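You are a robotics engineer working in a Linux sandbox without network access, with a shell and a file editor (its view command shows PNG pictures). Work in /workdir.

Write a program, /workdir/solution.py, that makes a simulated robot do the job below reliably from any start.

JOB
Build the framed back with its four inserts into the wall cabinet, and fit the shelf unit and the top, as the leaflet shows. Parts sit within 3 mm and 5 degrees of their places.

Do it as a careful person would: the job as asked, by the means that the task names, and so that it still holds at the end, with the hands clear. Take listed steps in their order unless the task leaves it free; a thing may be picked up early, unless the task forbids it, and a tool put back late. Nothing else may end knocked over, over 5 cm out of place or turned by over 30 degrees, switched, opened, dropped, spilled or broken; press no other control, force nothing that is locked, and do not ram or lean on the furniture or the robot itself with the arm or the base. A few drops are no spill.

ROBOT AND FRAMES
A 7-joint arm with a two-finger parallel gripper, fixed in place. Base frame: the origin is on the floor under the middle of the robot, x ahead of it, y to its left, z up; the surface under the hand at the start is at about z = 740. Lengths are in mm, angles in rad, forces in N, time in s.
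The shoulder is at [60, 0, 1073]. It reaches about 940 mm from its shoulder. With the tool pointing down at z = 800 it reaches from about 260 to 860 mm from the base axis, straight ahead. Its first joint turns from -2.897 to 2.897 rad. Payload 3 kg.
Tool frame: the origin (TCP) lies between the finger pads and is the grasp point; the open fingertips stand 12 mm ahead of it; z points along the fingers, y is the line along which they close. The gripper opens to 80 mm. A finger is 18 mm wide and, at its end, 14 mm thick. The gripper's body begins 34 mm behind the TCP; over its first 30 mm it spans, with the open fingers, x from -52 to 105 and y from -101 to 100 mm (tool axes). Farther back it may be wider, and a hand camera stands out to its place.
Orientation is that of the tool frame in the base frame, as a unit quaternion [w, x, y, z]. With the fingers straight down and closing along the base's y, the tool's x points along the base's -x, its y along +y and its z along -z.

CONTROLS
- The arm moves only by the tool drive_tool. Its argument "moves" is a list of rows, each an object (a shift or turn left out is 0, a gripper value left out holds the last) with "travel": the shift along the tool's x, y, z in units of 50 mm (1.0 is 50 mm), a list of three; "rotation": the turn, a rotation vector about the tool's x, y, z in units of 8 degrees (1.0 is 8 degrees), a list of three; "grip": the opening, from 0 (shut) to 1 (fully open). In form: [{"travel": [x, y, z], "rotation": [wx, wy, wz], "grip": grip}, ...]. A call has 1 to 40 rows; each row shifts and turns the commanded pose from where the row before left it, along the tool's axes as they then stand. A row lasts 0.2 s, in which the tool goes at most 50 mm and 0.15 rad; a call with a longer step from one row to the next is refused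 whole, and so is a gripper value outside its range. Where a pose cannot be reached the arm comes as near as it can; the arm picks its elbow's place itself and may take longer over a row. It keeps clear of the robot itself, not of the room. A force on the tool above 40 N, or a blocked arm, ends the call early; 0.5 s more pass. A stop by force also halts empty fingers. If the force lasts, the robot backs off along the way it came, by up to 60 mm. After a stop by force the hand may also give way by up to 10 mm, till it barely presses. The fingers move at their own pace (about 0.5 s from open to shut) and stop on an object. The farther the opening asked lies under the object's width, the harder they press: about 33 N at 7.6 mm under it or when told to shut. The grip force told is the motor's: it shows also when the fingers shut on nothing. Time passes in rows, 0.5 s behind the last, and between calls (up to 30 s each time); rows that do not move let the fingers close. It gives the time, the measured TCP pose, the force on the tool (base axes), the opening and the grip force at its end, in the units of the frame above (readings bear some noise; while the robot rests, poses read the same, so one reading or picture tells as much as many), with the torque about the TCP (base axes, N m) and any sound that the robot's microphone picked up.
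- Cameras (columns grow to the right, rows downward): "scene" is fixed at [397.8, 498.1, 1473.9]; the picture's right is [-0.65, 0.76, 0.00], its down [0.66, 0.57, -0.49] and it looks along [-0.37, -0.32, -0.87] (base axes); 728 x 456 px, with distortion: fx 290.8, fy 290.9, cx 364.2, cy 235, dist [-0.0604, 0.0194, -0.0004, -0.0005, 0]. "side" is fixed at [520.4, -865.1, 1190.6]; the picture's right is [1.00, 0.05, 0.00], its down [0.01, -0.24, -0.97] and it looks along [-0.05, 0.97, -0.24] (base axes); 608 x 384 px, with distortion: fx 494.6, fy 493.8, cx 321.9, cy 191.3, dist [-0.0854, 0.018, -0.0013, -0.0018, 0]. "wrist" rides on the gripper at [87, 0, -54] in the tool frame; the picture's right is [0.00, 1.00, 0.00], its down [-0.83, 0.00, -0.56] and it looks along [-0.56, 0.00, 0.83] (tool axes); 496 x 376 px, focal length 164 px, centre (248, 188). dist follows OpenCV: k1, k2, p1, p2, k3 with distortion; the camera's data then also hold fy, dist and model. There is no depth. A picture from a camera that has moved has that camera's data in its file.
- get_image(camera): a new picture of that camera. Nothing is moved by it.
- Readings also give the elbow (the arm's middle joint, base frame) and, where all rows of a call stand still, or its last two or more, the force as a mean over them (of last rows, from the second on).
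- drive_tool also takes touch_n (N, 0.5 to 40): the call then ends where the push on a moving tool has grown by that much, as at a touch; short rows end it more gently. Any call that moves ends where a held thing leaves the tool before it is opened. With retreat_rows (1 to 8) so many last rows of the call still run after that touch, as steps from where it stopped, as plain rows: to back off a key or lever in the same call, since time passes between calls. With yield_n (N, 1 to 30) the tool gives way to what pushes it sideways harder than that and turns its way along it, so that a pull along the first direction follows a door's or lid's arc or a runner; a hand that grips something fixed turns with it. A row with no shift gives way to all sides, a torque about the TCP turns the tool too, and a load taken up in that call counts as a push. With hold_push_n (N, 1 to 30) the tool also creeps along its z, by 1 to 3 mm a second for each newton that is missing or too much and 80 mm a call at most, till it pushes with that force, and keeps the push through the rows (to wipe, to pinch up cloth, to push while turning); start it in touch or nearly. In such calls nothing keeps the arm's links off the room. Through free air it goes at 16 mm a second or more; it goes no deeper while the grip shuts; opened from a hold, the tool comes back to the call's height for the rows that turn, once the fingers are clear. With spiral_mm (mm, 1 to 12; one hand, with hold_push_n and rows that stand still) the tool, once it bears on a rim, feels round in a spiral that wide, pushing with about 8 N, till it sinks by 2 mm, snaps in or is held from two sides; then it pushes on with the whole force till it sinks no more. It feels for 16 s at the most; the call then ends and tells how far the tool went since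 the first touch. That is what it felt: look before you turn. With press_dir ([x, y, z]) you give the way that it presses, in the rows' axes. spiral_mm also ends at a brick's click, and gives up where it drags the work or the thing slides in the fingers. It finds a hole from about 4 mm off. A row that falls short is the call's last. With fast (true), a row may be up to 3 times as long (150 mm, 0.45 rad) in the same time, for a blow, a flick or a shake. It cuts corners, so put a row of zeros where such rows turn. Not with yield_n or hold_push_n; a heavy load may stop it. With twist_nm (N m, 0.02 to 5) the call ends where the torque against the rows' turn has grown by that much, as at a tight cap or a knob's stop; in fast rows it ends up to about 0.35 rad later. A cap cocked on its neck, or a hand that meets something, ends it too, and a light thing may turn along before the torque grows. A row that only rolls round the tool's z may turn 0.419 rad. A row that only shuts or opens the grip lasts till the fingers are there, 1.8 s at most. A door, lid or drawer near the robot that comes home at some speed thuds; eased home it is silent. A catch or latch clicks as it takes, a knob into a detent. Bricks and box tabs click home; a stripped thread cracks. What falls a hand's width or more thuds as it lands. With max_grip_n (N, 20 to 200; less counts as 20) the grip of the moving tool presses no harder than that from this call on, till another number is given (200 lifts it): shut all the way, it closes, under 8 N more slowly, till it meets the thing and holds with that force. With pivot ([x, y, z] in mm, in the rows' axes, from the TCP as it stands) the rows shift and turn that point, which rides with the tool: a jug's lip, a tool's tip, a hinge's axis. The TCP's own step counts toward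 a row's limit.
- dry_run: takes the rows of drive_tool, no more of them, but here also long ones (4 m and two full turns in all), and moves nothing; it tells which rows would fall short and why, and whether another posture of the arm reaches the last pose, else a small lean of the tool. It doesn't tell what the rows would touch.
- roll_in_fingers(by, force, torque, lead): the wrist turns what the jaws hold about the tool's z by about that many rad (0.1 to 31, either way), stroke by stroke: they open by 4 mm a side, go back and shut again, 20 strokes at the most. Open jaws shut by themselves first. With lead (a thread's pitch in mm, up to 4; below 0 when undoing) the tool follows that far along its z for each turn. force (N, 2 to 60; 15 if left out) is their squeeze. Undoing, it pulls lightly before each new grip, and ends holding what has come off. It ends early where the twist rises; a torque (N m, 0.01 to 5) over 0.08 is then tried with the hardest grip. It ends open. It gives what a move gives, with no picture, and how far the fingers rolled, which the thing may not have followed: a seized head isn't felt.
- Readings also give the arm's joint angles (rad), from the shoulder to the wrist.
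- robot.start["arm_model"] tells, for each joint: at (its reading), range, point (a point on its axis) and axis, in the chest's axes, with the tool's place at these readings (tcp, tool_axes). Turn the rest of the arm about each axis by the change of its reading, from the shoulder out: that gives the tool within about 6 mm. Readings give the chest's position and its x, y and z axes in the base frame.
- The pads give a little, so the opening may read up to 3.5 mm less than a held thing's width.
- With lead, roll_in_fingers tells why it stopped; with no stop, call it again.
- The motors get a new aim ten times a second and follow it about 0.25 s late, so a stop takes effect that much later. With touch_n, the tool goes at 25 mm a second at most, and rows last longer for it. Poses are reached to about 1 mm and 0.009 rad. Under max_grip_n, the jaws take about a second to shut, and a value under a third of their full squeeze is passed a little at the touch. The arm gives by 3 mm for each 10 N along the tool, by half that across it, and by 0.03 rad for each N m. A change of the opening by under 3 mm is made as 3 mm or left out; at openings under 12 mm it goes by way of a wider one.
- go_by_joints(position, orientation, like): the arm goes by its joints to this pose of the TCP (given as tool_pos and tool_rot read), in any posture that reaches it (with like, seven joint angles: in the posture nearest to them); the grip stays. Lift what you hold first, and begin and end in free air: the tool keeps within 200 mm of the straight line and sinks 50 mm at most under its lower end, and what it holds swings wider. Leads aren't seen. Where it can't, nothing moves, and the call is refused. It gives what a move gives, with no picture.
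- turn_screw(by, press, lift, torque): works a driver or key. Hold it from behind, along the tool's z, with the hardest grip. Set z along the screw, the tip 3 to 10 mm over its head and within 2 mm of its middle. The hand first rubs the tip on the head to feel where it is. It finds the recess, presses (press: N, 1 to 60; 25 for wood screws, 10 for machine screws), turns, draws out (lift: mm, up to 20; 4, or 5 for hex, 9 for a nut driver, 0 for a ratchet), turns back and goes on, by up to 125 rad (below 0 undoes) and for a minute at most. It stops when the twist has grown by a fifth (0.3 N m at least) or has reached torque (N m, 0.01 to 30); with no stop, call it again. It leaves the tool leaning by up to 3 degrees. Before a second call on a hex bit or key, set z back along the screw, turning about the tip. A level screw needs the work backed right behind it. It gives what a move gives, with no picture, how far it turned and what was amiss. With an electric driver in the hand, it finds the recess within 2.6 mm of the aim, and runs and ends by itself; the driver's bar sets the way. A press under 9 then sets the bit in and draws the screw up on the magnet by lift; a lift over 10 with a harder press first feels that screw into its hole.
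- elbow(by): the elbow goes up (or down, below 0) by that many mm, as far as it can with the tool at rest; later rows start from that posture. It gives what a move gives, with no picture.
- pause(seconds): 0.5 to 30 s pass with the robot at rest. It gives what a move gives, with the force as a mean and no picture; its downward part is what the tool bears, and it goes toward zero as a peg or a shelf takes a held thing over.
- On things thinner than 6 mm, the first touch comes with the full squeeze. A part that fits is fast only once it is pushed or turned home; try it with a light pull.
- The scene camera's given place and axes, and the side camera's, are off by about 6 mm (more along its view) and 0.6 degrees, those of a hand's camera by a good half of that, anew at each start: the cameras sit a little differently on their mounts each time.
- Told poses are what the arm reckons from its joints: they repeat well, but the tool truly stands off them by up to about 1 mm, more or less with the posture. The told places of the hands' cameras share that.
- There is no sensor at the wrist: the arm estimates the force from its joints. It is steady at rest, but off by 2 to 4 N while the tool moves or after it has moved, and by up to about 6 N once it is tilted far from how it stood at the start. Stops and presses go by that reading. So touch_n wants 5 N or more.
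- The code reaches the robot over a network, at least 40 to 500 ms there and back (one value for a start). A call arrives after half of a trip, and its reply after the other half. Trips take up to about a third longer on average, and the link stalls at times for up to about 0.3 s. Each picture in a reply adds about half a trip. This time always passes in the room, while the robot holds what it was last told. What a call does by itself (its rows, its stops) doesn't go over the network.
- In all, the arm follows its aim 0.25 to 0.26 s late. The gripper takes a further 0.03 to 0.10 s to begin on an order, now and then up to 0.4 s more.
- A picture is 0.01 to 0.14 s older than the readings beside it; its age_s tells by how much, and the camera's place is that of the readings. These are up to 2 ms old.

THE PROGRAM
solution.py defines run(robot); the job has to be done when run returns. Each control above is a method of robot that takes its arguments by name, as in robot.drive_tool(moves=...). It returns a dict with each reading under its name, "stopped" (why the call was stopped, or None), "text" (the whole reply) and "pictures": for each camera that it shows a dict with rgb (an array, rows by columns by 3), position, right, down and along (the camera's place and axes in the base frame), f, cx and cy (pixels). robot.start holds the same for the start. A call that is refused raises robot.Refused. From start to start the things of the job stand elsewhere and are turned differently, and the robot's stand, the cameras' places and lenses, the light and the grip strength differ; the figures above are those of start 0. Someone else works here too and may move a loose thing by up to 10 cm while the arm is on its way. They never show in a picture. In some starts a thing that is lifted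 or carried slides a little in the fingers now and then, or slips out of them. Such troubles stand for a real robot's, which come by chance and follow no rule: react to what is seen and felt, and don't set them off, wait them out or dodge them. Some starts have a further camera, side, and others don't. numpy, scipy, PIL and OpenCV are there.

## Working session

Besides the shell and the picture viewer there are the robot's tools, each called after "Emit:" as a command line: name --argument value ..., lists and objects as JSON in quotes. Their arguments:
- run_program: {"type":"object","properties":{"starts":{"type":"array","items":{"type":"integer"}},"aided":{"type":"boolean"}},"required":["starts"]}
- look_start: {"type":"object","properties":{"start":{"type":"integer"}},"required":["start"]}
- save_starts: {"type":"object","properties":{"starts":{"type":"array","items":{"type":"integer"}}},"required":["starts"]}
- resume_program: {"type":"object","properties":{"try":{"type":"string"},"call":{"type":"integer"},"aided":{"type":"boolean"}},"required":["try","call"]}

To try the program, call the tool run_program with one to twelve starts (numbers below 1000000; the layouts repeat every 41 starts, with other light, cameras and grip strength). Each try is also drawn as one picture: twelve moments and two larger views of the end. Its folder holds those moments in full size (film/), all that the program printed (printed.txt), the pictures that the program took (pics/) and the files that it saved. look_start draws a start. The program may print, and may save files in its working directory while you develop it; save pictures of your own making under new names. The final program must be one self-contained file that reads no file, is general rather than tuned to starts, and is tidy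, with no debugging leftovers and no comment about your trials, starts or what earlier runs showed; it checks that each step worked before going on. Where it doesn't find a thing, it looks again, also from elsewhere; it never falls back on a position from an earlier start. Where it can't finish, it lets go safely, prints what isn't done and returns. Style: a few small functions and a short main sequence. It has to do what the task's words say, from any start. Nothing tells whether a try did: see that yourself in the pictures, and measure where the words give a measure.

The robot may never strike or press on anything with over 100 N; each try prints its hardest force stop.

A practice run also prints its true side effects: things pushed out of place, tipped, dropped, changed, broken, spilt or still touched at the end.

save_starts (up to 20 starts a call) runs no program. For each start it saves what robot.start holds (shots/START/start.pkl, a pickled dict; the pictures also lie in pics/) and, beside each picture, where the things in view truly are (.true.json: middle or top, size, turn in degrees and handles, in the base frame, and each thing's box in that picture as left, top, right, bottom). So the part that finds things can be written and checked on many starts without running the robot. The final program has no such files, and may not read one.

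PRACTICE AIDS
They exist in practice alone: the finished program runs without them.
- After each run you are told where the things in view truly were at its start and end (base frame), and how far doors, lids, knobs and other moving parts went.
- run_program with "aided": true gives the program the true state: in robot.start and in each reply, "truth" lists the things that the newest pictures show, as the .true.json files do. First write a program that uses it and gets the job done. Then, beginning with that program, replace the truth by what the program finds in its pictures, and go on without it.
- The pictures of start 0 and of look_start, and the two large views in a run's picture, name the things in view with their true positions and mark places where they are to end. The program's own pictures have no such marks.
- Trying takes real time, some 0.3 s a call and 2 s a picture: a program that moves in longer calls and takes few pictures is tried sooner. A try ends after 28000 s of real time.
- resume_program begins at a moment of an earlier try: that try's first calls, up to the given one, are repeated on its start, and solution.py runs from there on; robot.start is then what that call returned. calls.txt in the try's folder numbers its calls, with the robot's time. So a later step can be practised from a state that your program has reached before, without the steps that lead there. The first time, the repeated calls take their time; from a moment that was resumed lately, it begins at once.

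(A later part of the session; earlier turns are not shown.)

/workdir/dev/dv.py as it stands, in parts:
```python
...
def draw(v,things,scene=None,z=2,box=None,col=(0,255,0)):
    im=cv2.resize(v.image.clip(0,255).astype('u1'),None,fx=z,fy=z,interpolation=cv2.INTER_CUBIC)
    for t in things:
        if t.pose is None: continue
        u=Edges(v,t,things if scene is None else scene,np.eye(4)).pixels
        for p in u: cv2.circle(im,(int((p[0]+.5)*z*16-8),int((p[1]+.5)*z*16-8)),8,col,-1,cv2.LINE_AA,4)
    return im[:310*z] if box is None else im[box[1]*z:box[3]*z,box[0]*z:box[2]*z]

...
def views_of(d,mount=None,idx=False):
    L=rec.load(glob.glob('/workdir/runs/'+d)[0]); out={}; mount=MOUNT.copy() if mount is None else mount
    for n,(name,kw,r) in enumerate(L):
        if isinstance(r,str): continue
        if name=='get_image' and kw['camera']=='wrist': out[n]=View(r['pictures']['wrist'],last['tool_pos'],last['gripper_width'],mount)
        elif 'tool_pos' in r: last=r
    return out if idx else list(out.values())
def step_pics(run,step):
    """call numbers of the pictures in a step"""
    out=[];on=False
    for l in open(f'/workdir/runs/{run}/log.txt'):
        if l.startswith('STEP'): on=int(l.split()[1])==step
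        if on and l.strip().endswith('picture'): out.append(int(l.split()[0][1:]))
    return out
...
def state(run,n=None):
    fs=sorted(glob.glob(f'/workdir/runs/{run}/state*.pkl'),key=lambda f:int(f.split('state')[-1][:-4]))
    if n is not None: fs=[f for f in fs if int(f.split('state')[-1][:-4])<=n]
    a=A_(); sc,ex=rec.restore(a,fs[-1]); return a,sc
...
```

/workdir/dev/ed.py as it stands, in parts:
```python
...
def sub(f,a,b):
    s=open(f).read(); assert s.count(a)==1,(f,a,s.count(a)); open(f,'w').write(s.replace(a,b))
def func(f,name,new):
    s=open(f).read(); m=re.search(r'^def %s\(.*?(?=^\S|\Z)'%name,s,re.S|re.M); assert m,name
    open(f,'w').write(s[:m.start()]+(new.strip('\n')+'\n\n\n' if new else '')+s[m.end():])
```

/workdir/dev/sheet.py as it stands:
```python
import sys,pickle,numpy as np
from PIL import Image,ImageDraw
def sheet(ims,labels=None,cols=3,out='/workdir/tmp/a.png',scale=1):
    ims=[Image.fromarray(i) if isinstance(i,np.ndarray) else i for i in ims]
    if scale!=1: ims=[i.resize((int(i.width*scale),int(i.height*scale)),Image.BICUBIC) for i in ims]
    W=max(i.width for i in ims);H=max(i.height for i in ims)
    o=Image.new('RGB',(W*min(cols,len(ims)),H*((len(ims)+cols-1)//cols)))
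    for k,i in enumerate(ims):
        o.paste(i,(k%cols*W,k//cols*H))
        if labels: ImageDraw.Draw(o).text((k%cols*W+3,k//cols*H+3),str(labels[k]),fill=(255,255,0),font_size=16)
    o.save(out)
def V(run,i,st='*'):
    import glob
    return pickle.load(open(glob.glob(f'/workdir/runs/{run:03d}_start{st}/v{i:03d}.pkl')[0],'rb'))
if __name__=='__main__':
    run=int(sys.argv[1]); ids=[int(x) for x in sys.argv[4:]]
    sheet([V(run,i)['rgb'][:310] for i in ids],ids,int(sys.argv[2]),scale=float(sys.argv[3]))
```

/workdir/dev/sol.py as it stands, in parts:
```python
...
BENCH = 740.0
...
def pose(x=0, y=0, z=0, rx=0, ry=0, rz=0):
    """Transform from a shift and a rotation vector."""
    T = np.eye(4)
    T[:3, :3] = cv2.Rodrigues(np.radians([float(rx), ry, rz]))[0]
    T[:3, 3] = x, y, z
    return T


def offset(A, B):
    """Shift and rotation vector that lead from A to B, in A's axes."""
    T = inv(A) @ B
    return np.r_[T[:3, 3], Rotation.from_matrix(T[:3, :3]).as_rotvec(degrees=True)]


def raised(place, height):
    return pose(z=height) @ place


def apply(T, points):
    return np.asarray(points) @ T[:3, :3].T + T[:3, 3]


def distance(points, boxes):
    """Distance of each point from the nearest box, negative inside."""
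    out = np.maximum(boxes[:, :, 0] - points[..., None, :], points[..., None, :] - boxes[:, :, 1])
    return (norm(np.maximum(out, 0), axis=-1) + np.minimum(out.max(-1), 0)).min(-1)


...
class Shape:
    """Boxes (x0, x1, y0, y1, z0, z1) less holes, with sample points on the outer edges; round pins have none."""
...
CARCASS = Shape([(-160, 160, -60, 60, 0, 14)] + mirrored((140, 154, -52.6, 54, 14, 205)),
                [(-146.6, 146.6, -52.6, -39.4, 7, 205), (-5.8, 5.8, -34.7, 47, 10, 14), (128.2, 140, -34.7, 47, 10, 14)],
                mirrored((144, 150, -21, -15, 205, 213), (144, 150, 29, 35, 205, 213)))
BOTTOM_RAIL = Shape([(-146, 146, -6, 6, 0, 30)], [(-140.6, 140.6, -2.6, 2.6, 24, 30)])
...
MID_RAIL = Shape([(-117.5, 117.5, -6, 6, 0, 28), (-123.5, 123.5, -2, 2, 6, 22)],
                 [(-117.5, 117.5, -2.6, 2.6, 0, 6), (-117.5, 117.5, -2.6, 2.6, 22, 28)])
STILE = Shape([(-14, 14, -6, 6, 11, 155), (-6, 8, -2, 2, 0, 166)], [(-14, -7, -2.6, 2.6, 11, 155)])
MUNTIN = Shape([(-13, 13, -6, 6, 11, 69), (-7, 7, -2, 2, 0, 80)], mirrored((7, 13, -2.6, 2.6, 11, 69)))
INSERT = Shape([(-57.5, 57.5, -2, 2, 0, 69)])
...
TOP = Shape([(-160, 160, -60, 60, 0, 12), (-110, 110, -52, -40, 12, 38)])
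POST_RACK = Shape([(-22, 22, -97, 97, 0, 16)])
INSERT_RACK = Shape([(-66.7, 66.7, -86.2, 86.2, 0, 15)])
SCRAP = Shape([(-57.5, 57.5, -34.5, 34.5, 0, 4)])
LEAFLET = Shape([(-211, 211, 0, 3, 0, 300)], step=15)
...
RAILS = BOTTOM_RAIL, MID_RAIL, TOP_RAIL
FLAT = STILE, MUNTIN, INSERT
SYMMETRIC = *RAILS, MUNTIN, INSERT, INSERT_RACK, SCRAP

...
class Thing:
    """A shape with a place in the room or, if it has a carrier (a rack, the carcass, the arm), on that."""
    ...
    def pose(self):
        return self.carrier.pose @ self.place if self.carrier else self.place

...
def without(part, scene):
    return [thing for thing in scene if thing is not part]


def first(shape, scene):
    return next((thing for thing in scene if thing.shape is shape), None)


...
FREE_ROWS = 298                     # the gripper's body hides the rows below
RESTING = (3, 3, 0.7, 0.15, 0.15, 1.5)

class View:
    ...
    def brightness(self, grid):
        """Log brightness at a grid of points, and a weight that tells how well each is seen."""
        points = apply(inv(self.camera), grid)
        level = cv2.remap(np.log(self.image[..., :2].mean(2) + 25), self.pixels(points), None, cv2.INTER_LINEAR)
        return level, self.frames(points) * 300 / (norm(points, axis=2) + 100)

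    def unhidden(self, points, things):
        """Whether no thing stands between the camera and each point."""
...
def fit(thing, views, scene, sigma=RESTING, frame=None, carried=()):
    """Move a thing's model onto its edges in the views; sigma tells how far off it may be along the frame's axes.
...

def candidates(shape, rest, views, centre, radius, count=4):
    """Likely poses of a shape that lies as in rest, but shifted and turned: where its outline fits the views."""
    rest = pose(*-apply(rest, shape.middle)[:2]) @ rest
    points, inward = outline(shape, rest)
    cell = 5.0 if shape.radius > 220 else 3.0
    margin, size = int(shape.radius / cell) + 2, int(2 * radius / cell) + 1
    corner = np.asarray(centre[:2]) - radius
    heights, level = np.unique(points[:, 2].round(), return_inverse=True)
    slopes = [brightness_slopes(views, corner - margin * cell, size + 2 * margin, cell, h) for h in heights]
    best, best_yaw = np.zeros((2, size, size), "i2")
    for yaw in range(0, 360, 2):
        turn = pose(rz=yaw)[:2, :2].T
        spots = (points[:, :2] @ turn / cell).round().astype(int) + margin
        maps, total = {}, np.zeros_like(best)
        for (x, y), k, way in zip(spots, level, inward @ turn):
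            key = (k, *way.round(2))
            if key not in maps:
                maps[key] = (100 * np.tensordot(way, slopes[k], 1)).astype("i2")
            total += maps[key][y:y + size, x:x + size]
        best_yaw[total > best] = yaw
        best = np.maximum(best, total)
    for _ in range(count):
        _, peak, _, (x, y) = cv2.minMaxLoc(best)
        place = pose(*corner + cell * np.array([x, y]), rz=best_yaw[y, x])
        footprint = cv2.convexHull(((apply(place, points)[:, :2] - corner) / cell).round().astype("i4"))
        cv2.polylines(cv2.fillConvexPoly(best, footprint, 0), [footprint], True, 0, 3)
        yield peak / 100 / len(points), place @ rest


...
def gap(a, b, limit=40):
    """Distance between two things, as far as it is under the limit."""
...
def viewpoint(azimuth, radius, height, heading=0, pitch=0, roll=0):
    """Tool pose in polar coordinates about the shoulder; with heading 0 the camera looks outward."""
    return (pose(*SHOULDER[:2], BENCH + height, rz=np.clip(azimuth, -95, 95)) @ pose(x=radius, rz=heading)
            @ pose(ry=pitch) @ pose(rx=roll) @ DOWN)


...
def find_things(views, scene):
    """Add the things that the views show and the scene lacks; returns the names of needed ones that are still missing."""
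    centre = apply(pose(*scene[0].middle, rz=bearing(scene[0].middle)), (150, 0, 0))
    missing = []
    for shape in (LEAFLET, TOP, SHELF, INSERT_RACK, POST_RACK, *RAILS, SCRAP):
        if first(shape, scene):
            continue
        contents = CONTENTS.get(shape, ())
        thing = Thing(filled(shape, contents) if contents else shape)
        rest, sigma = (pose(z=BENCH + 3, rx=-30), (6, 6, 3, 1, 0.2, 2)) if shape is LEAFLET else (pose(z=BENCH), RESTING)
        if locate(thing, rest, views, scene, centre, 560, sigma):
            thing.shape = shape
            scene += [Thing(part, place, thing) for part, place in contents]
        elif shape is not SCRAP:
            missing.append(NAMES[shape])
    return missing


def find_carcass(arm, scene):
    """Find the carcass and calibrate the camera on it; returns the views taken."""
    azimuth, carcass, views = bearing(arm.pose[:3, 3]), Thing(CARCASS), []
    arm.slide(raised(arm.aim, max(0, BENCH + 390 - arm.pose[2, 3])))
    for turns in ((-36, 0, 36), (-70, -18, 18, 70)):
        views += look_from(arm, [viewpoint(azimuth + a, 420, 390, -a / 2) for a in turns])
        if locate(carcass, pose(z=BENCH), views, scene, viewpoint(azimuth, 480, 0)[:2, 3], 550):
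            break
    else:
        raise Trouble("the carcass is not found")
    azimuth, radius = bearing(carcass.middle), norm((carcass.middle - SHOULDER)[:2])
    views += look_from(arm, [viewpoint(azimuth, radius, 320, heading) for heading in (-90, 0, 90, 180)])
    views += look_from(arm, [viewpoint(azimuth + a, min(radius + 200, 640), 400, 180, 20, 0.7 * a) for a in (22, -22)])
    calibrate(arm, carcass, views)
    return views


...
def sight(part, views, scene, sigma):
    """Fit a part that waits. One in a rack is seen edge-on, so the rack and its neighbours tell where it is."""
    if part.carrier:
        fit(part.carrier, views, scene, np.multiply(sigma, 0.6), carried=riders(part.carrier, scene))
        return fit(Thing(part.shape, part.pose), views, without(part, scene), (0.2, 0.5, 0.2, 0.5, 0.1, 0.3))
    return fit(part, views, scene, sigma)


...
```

View /workdir/tmp/a.png

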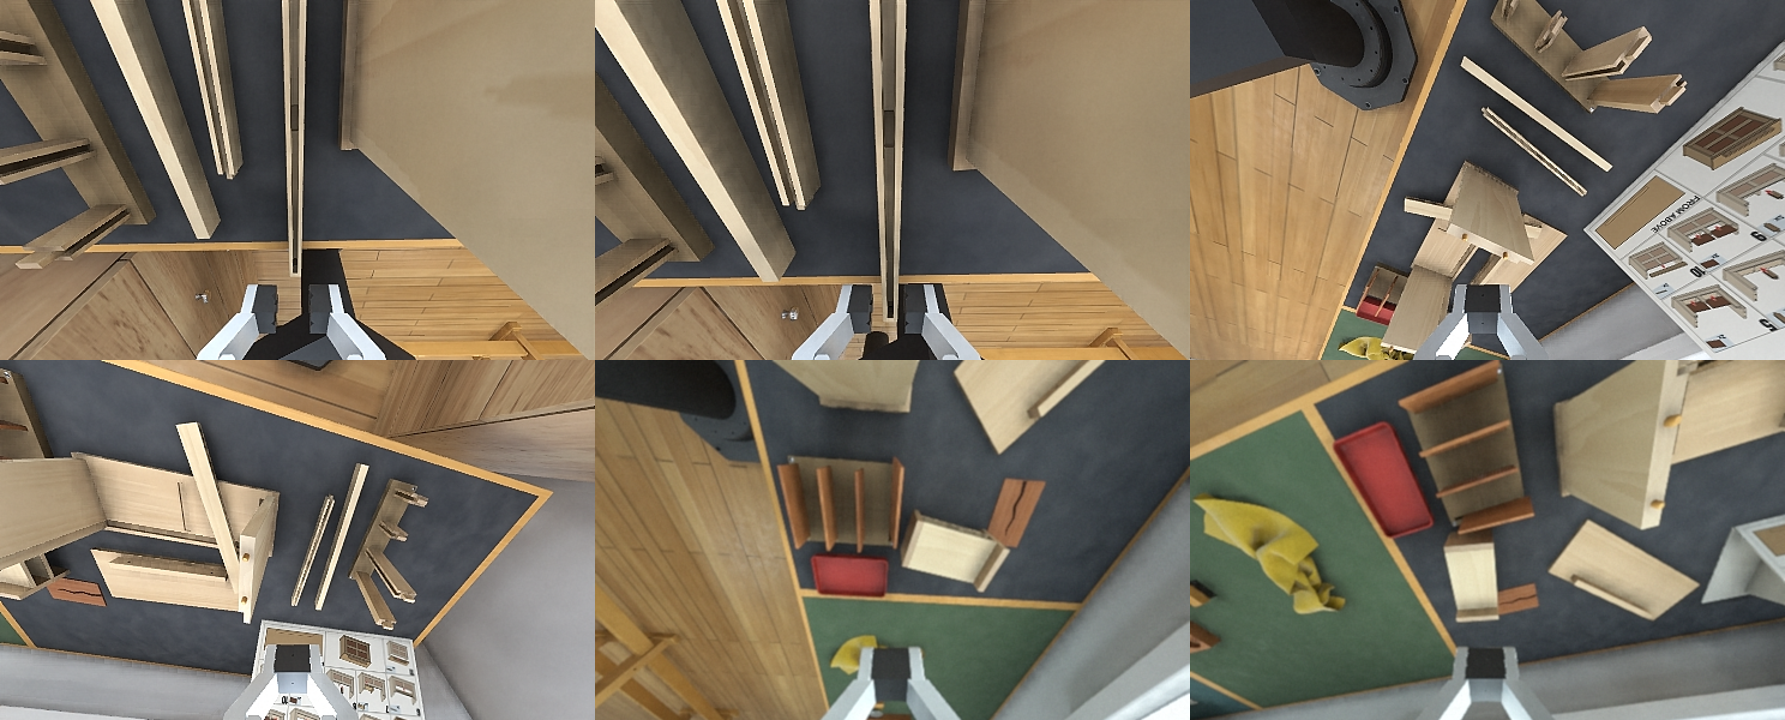

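```bash
cd /workdir && cp -r src bak/src_run028 && cat dev/build.sh dev/ed.py && grep -c "split insert" runs/028_*/log.txt | head -3; cd dev; cat > t44.py <<'E'
from dv import *
for run in sorted(glob.glob('/workdir/runs/02[458]_*')):
    try: a,sc=state(run.split('/')[-1])
    except Exception as e: print(run,e); continue
    print(run.split('/')[-1], first(SCRAP,sc) is not None, end='; ')
E
python t44.py
cat > t45.py <<'E'
from dv import *
def resting(shape,turn):
    c=apply(turn,[shape.low,shape.high]); return pose(*-c.mean(0)[:2],-c[:,2].min())@turn
ims=[]
for run,step,shape in (('028_start54',2,STILE),('024_start46',2,STILE),('028_start194',0,BOTTOM_RAIL)):
    ids=step_pics(run,step); k=4 if shape is BOTTOM_RAIL else 2
    a,sc=state(run,ids[0]); vs=views_of(run,a.mount,True); views=[vs[i] for i in ids[k:k+3]]
    part=[t for t in sc if t.shape is shape and t.carrier is not sc[0]][0]; others=without(part,sc)
    centre=part.middle if shape is STILE else np.array([466,361,0])
    best=(0,None)
    for name,turn,z in (('flat',pose(rx=90),0),('flat14',pose(rx=90),14),('edge',pose(ry=90),0),('up',pose(),0)):
        if name=='edge' and shape is not STILE: continue
        t0=time.time()
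        for like,place in candidates(shape,raised(resting(shape,turn),BENCH+z),views,centre,220,7):
            m=pose(*apply(place,shape.middle))
            for rz in (0,180):
                tw=Thing(shape,m@pose(rz=rz)@inv(m)@place)
                g=min(gap(tw,o,0) for o in others); ins=min(distance(apply(inv(o.pose),tw.middle),o.shape.hull) for o in others)
                if g>-5 and ins>0:
                    s=fit(tw,views,others,(3,3,3,3,3,2)); print(run,name,rz,'%.2f %.2f'%(like,s),tw.middle,tw.pose[2,:3],'%.1f'%g)
                    best=max(best,(like+s,tw),key=lambda b:b[0])
        print('time %.1f'%(time.time()-t0))
    ims+=[draw(v,[best[1]],others+[best[1]],z=2) for v in views[:2]]
sheet(ims,None,2,scale=.8)
E
python t45.py | awk '$4+$5>0.85 || /time/'
```

```text
#!/bin/sh
cat /workdir/src/[a-z]_*.py > /workdir/dev/sol.py
import re
def sub(f,a,b):
    s=open(f).read(); assert s.count(a)==1,(f,a,s.count(a)); open(f,'w').write(s.replace(a,b))
def func(f,name,new):
    s=open(f).read(); m=re.search(r'^def %s\(.*?(?=^\S|\Z)'%name,s,re.S|re.M); assert m,name
    open(f,'w').write(s[:m.start()]+(new.strip('\n')+'\n\n\n' if new else '')+s[m.end():])
runs/028_start110/log.txt:1
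runs/028_start115/log.txt:1
runs/028_start194/log.txt:1
024_start112 True; 024_start43 True; 024_start46 True; 024_start50 True; 024_start59 True; 024_start86 True; 025_start127 True; 025_start153 True; 025_start48 True; 025_start68 True; 025_start69 True; 025_start74 True; 028_start110 True; 028_start115 True; 028_start194 True; 028_start52 False; 028_start54 False; 028_start55 True; 028_start64 True; 028_start65 True; 028_start70 True; 028_start72 True; 028_start77 False; 028_start91 True; 028_start54 flat 0 0.62 0.90 [353.47 701.17 747.16] [ 0.06  1.   -0.  ] 0.0
028_start54 flat 180 0.62 0.89 [353.36 701.19 746.9 ] [-0.05  1.   -0.  ] 0.0
028_start54 flat 0 0.30 0.55 [193.29 832.36 742.27] [-0.24  0.97  0.01] 0.0
028_start54 flat 180 0.29 0.62 [279.6  423.   742.28] [0.22 0.97 0.07] 0.0
028_start54 flat 180 0.27 0.68 [532.59 841.78 751.31] [0.03 1.   0.01] -1.2
time 1.1
028_start54 flat14 0 0.54 0.89 [353.23 701.11 747.72] [-0.05  1.    0.  ] 0.0
028_start54 flat14 180 0.54 0.89 [353.32 701.02 747.81] [ 0.07  1.   -0.  ] 0.0
time 1.0
time 1.0
028_start54 up 180 0.40 0.52 [408.09 399.51 823.52] [ 0.02 -0.02  1.  ] -4.7
028_start54 up 180 0.34 0.58 [394.49 413.89 819.52] [-0.02  0.04  1.  ] -4.2
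time 0.9
024_start46 flat 0 0.57 0.86 [ -8.49 712.7  749.35] [0.03 1.   0.01] 0.0
024_start46 flat 180 0.57 0.83 [ -8.34 713.78 747.09] [ 0.01  1.   -0.  ] 0.0
024_start46 flat 0 0.33 0.56 [-76.54 846.22 739.39] [-0.21  0.98  0.01] 0.0
time 0.8
024_start46 flat14 0 0.51 0.82 [ -7.87 712.85 750.73] [-0.02  1.   -0.02] 0.0
024_start46 flat14 180 0.51 0.87 [ -8.08 712.27 751.35] [0.02 1.   0.02] 0.0
time 0.8
024_start46 edge 180 0.35 0.55 [ 64.01 438.86 753.76] [-0.99 -0.1   0.03] 0.0
time 0.7
time 1.1
028_start194 flat 0 0.35 0.64 [304.85 324.6  740.88] [-0.01  0.99 -0.17] 0.0
time 0.5
028_start194 flat14 0 0.49 0.95 [478.73 424.22 759.64] [ 0.  1. -0.] -0.1
028_start194 flat14 180 0.49 0.88 [479.03 424.04 759.36] [-0.01  1.   -0.02] -0.1
028_start194 flat14 180 0.37 0.53 [327.53 570.54 762.28] [-0.02  1.    0.02] -1.5
028_start194 flat14 0 0.35 0.58 [308.24 322.66 748.11] [ 0.    1.   -0.09] 0.0
028_start194 flat14 180 0.28 0.64 [666.75 507.76 756.78] [0.04 1.   0.01] 0.0
time 1.1
028_start194 up 0 0.45 0.51 [242.4  403.82 757.56] [-0.01  0.13  0.99] 0.0
028_start194 up 180 0.45 0.50 [242.54 403.2  756.15] [ 0.04 -0.13  0.99] 0.0
time 0.8
```

```bash
cd /workdir/dev; cat > t46.py <<'E'
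from dv import *
ims=[]
for run,step,home in (('028_start64',5,(588,133,777)),('025_start127',4,(623,309,777))):
    ids=step_pics(run,step)
    a,sc=state(run,ids[0]); vs=views_of(run,a.mount,True); views=[vs[i] for i in ids[2:5]]
    part=min([t for t in sc if t.shape is INSERT],key=lambda t:norm(t.middle-home)); others=without(part,sc)
    r=part.carrier; b=r.pose
    print('sight',sight(part,views,sc,RESTING),offset(b,r.pose))
    for vv in (views,[vs[i] for i in ids[2:8]]):
      for seed in (pose(),pose(15,0,6,ry=-6),pose(-15,0,6,ry=6)):
        m=part.pose@pose(*INSERT.middle)
        tw=Thing(INSERT,m@seed@inv(m)@part.pose)
        s=fit(tw,vv,others,(12,0.7,4,3,4,0.5),m); print(run,'%.2f'%s,offset(m,tw.pose@pose(*INSERT.middle)))
    ims+=[draw(v,[tw],others+[tw],z=4,box=(150,60,400,220)) for v in views[:2]]
# socket close-ups
run='028_start54'; ids=step_pics(run,2); a,sc=state(run,ids[0]); vs=views_of(run,a.mount,True)
r=first(POST_RACK,sc)
for run,step in (('028_start91',3),('028_start72',3),('028_start55',8)):
    ids=step_pics(run,step); a,sc=state(run,step_pics(run,step+1)[0]); vs=views_of(run,a.mount,True); r=first(POST_RACK,sc)
    x,y=np.meshgrid(np.arange(-25,25,.2),np.arange(-100,100,.2))
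    for i in ids[:2]:
        lv,w=vs[i].brightness(apply(r.pose,np.dstack([x,y,x*0+16]))); im=((np.exp(lv)-25)*(w>0)).clip(0,255).astype('u1')
        im=cv2.cvtColor(im,cv2.COLOR_GRAY2RGB)
        for yy in (-81,-27,27,81): cv2.rectangle(im,(int((25-7)*5),int((100+yy-2)*5)),(int((25+7)*5),int((100+yy+2)*5)),(255,0,0),1)
        ims.append(im)
sheet(ims[:4],None,2,scale=.7); sheet(ims[4:],None,6,out='/workdir/tmp/b.png')
E
python t46.py
```

```text
sight 0.5420605147361255 [-0.25 -0.52  0.34  0.06 -0.01  0.02]
028_start64 0.75 [ 9.12  0.19  4.38  0.99 -5.65  0.13]
028_start64 0.76 [ 9.01  0.16  6.3   0.26 -6.32  0.2 ]
028_start64 0.37 [-36.44  -0.01   1.73   0.3   -1.76  -0.21]
028_start64 0.81 [ 9.14  0.03  5.48  0.27 -6.26  0.18]
028_start64 0.81 [ 9.02  0.1   6.17  0.16 -6.45  0.19]
028_start64 0.32 [-43.36   0.06   1.72   0.11  -2.1   -0.24]
sight 0.1857257587654791 [ 0.04  0.25  0.39 -0.02  0.02  0.09]
025_start127 0.45 [  9.42   1.18   5.25 -11.67  -0.36  -0.41]
025_start127 0.24 [ 38.77   1.88   9.4  -10.44  -3.67   0.48]
025_start127 0.63 [-13.76   2.61   7.92  -9.16   5.82  -0.6 ]
025_start127 0.40 [  9.59   1.24   4.7  -11.57   1.21  -0.44]
025_start127 0.41 [  2.82   1.61   6.14 -10.65   1.22  -0.27]
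025_start127 0.64 [-13.69   2.34   7.76  -9.7    5.1   -0.68]
```

View /workdir/tmp/a.png

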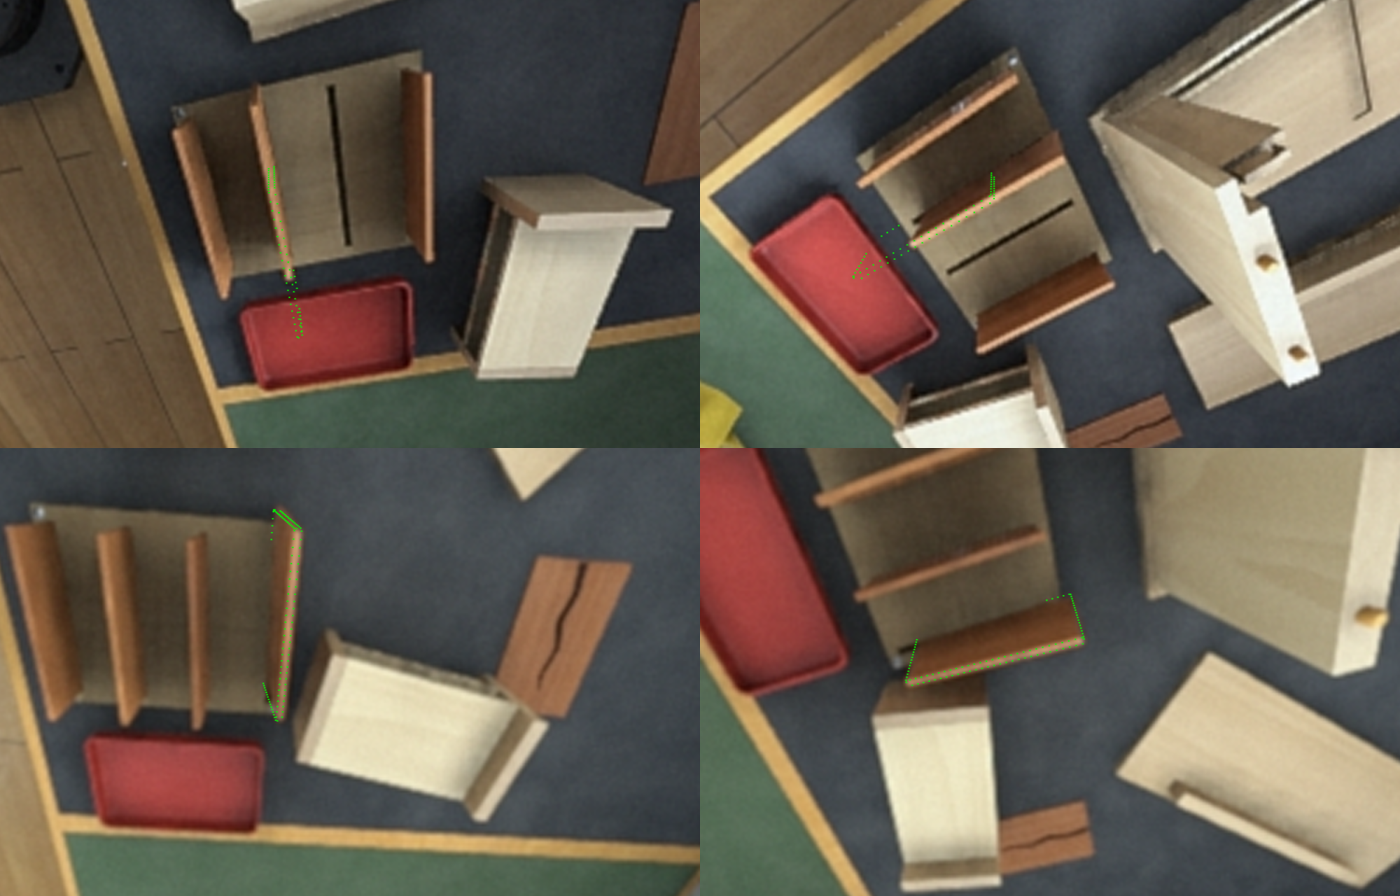

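View /workdir/tmp/b.png

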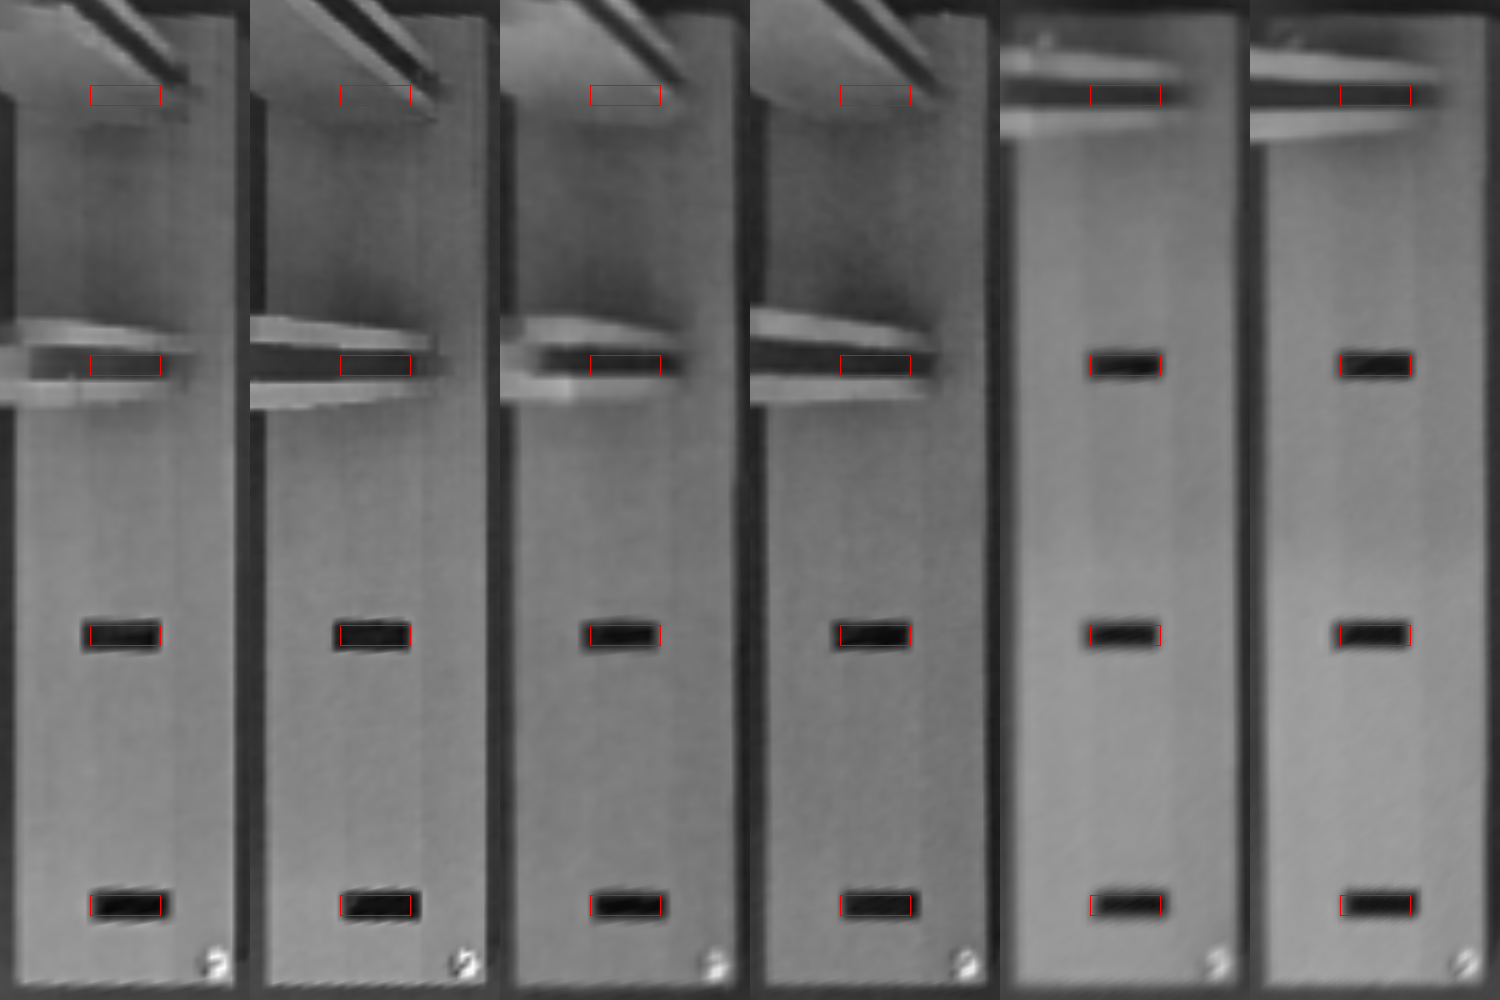

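```bash
cd /workdir/dev && cat > e1.py <<'E'
from ed import *
A,B,C,D,E_,F,G,H=['/workdir/src/'+n+'.py' for n in 'a_geometry b_vision c_arm d_survey e_planning f_handling g_placing h_main'.split()]
sub(A,'''def distance(points, boxes):''','''LIES = pose(), pose(rx=180), pose(ry=90), pose(ry=-90), pose(rx=90), pose(rx=-90)     # upright, overturned, on end, flat


def lie(place):
    """The number of the way to lie that a pose is nearest to; 0 is upright."""
    return int(np.argmax([turn[2, :3] @ place[2, :3] for turn in LIES]))


def resting(shape, turn):
    """The pose of a shape that is turned so and rests on the level z = 0, with its middle over the origin."""
    corners = apply(turn, [shape.low, shape.high])
    return pose(*-corners.mean(0)[:2], -corners[:, 2].min()) @ turn


def distance(points, boxes):''')
sub(A,'''POST_RACK = Shape([(-22, 22, -97, 97, 0, 16)])
INSERT_RACK = Shape([(-66.7, 66.7, -86.2, 86.2, 0, 15)])''','''POST_RACK = Shape([(-22, 22, -97, 97, 0, 16)],
                  [(x - 7.6, x + 7.6, y - 2.6, y + 2.6, 5, 16) for x, y in ((0, -81), (0, -27), (-1, 27), (1, 81))])
INSERT_RACK = Shape([(-66.7, 66.7, -86.2, 86.2, 0, 15)], [(-58.1, 58.1, y - 2.6, y + 2.6, 3, 15) for y in (-75, -25, 25, 75)])''')
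sub(A,'''FLAT = STILE, MUNTIN, INSERT
SYMMETRIC = *RAILS, MUNTIN, INSERT, INSERT_RACK, SCRAP''','''POSTS = STILE, MUNTIN
FLAT = *POSTS, INSERT
SYMMETRIC = *RAILS, MUNTIN, INSERT, INSERT_RACK, SCRAP      # the same when turned round
REVERSIBLE = *FLAT, MID_RAIL                                # the same when overturned''')
sub(B,'''RESTING = (3, 3, 0.7, 0.15, 0.15, 1.5)''','''RESTING = (3, 3, 0.7, 0.15, 0.15, 1.5)      # how far off a guess may be, for a thing that stands on the bench
TUMBLED = (4, 4, 3, 3, 3, 2)                # and for one that lies anyhow''')

func(D,'grooved','''
def grooves_agree(thing, views, scene):
    """Whether the narrow faces of a rail or stile are darker along their middles just where its model has grooves."""
    shape, total = thing.shape, 0
    length, across = (2, 0) if shape is STILE else (0, 2)
    for rim, inward in ((shape.low, 1), (shape.high, -1)):
        grid = np.zeros((3, 41, 3)) + shape.middle
        grid[..., length] += np.linspace(-0.7, 0.7, 41) * (shape.high - shape.middle)[length]
        grid[..., 1], grid[..., across] = [[-4.3], [0], [4.3]], rim[across] - 0.05 * inward
        sign = 1 if distance(grid[1, 20], shape.boxes) > 1 else -1
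        grid = apply(thing.pose, grid)
        for view in views:
            level, weight = view.brightness(grid)
            weight = weight.min(0) * view.unhidden(grid[0], [thing] + scene) * view.unhidden(grid[2], [thing] + scene)
            total += sign * weight ** 4 @ (level[0] / 2 + level[2] / 2 - level[1] - 0.045)
    return total > 0


def apart(thing, scene):
    """Whether a thing keeps out of all others."""
    return all(gap(thing, other, 0) > -2.5 and distance(apply(inv(other.pose), thing.middle), other.shape.hull) > 0
               for other in scene)
''')
func(D,'locate','''
def locate(thing, guesses, views, scene, least=0.8):
    """Add a thing to the scene at the best of some guesses, each a likeness and a pose; returns whether any is good."""
    others, best = without(thing, scene), (least, None)
    for likeness, place in sorted(guesses, key=lambda guess: -guess[0]):
        middle = pose(*apply(place, thing.shape.middle))
        for turn in (0,) if thing.shape in SYMMETRIC and not lie(place) else (0, 180):
            twin = Thing(thing.shape, middle @ pose(rz=turn) @ inv(middle) @ place)
            if likeness + 0.9 > best[0] and apart(twin, others):
                merit = likeness + fit(twin, views, others, RESTING if place[2, 2] > 0.9999 else TUMBLED)
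                if thing.shape in (*RAILS, STILE) and not grooves_agree(twin, views, others):
                    merit -= 0.5
                print("   ", thing.name, lie(place), turn, round(likeness, 2), round(merit, 2))
                best = max(best, (merit, twin.pose), key=lambda b: b[0])
    if best[1] is not None:
        thing.place, thing.carrier = best[1], None
        scene[:] = scene if thing in scene else scene + [thing]
    return best[1] is not None
''')
sub(D,'''        rest, sigma = (pose(z=BENCH + 3, rx=-30), (6, 6, 3, 1, 0.2, 2)) if shape is LEAFLET else (pose(z=BENCH), RESTING)
        if locate(thing, rest, views, scene, centre, 560, sigma):''','''        rest = pose(z=BENCH + 3, rx=-30) if shape is LEAFLET else pose(z=BENCH)
        if locate(thing, candidates(thing.shape, rest, views, centre, 560), views, scene, 1.3 if shape is SCRAP else 0.8):''')
sub(D,'''        if locate(carcass, pose(z=BENCH), views, scene, viewpoint(azimuth, 480, 0)[:2, 3], 550):''','''        if locate(carcass, candidates(CARCASS, pose(z=BENCH), views, viewpoint(azimuth, 480, 0)[:2, 3], 550), views, scene):''')
sub(B,"centre, radius, count=4):","centre, radius):")
sub(B,"    for _ in range(count):\n        _, peak","    for _ in range(7):\n        _, peak")
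E
python e1.py && ./build.sh && ls ../runs | head -40 | tr '\n' ' '; cat t14.py; grep -n "split insert" ../runs/028_start{52,54,77,91}/log.txt
```

```text
001_start0 003_start1 005_start1 006_start1 007_start1 008_start1 009_start0 009_start22 009_start35 010_start1 010_start2 010_start3 010_start5 011_start0 011_start10 011_start11 011_start12 011_start13 011_start14 011_start15 011_start4 011_start6 011_start7 011_start8 011_start9 012_start16 012_start17 012_start18 012_start19 012_start20 012_start21 012_start22 012_start23 012_start24 012_start25 012_start26 012_start27 013_start28 013_start29 013_start30 from dv import *
import io,contextlib
SH={v:k for k,v in NAMES.items()}
def scene_of(st):
    sc=[Thing(SH[n],T) for n,T in pickle.load(open(f'/workdir/tmp/scene{st}.pkl','rb'))]
    for t in sc:
        if t.shape in FLAT:
            T=t.pose; t.carrier=[r for r in sc if r.shape is (INSERT_RACK if t.shape is INSERT else POST_RACK)][0]; t.pose=T
    return sc+[Thing(FURNITURE,first(POST_RACK,sc).pose)]
def fake_shift(arm,part,plan,scene):
    global out
    out+=' [%s%s%d,%d,%d%s]'%(part.name[0]+part.name[-1],'D' if plan[2]<1 else 'C',*offset(part.pose,plan[1])[[0,1,5]].round(),'r' if abs(plan[0].lean[1,2])>.01 else ''); part.pose=plan[1]
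sol.shift=fake_shift
if __name__=='__main__':
  for st in map(int,sys.argv[1:]):
    if not os.path.exists(f'/workdir/tmp/scene{st}.pkl'): continue
    scene=scene_of(st); out=f'{st:2d}:'; t0=time.time()
    for sh,seats in FRAME+FILLING:
      for _ in seats:
        fr=vacant(seats,scene)
        if len(riders(scene[0],scene))==3: make_room(None,FILLING,scene); out+=' |'
        part,h=choose_part(sh,fr,scene); o=without(part,scene); seat=fr[0]
        if not h and not part.carrier and (p:=choose_shift(part,fr,o,o)): fake_shift(None,part,p,scene); part,h=choose_part(sh,fr,scene)
        h=h or choose_hold(part,fr,o,28)
        if h: seat=h.seat; out+=' %2.0f%s'%(h.cost,'r' if abs(h.lean[1,2])>.01 else 'y' if h.lean[1,3] else '')
        else: out+=' ---'
        if h and sh in (MID_RAIL,TOP):
            st0=legs(sh,seat)[0][0]; T=waypoint(scene[0],seat,st0+at(0,y=130*(sh is TOP)))@h.grasp; c,q=reach(T,60,ajar(sh),o); out+='(%.0f'%c
            for W in ([waypoint(scene[0],seat,p)@h.grasp for p in (st0,at(80 if sh is MID_RAIL else 0),at(0))] if q is not None else []):
                for W2 in between(T,W,10,4):
                    if q is not None: q=solve(W2,q)
                T=W
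            out+=')' if q is not None else '!!)'
        part.carrier,part.place=scene[0],seat
    print(out,'%.0fs'%(time.time()-t0),flush=True)
../runs/028_start54/log.txt:38:    split insert 0 0.48 1.18
../runs/028_start77/log.txt:60:    split insert 0 0.42 1.28
../runs/028_start77/log.txt:61:    split insert 0 0.4 1.16
../runs/028_start91/log.txt:35:    split insert 0 0.54 1.46
```

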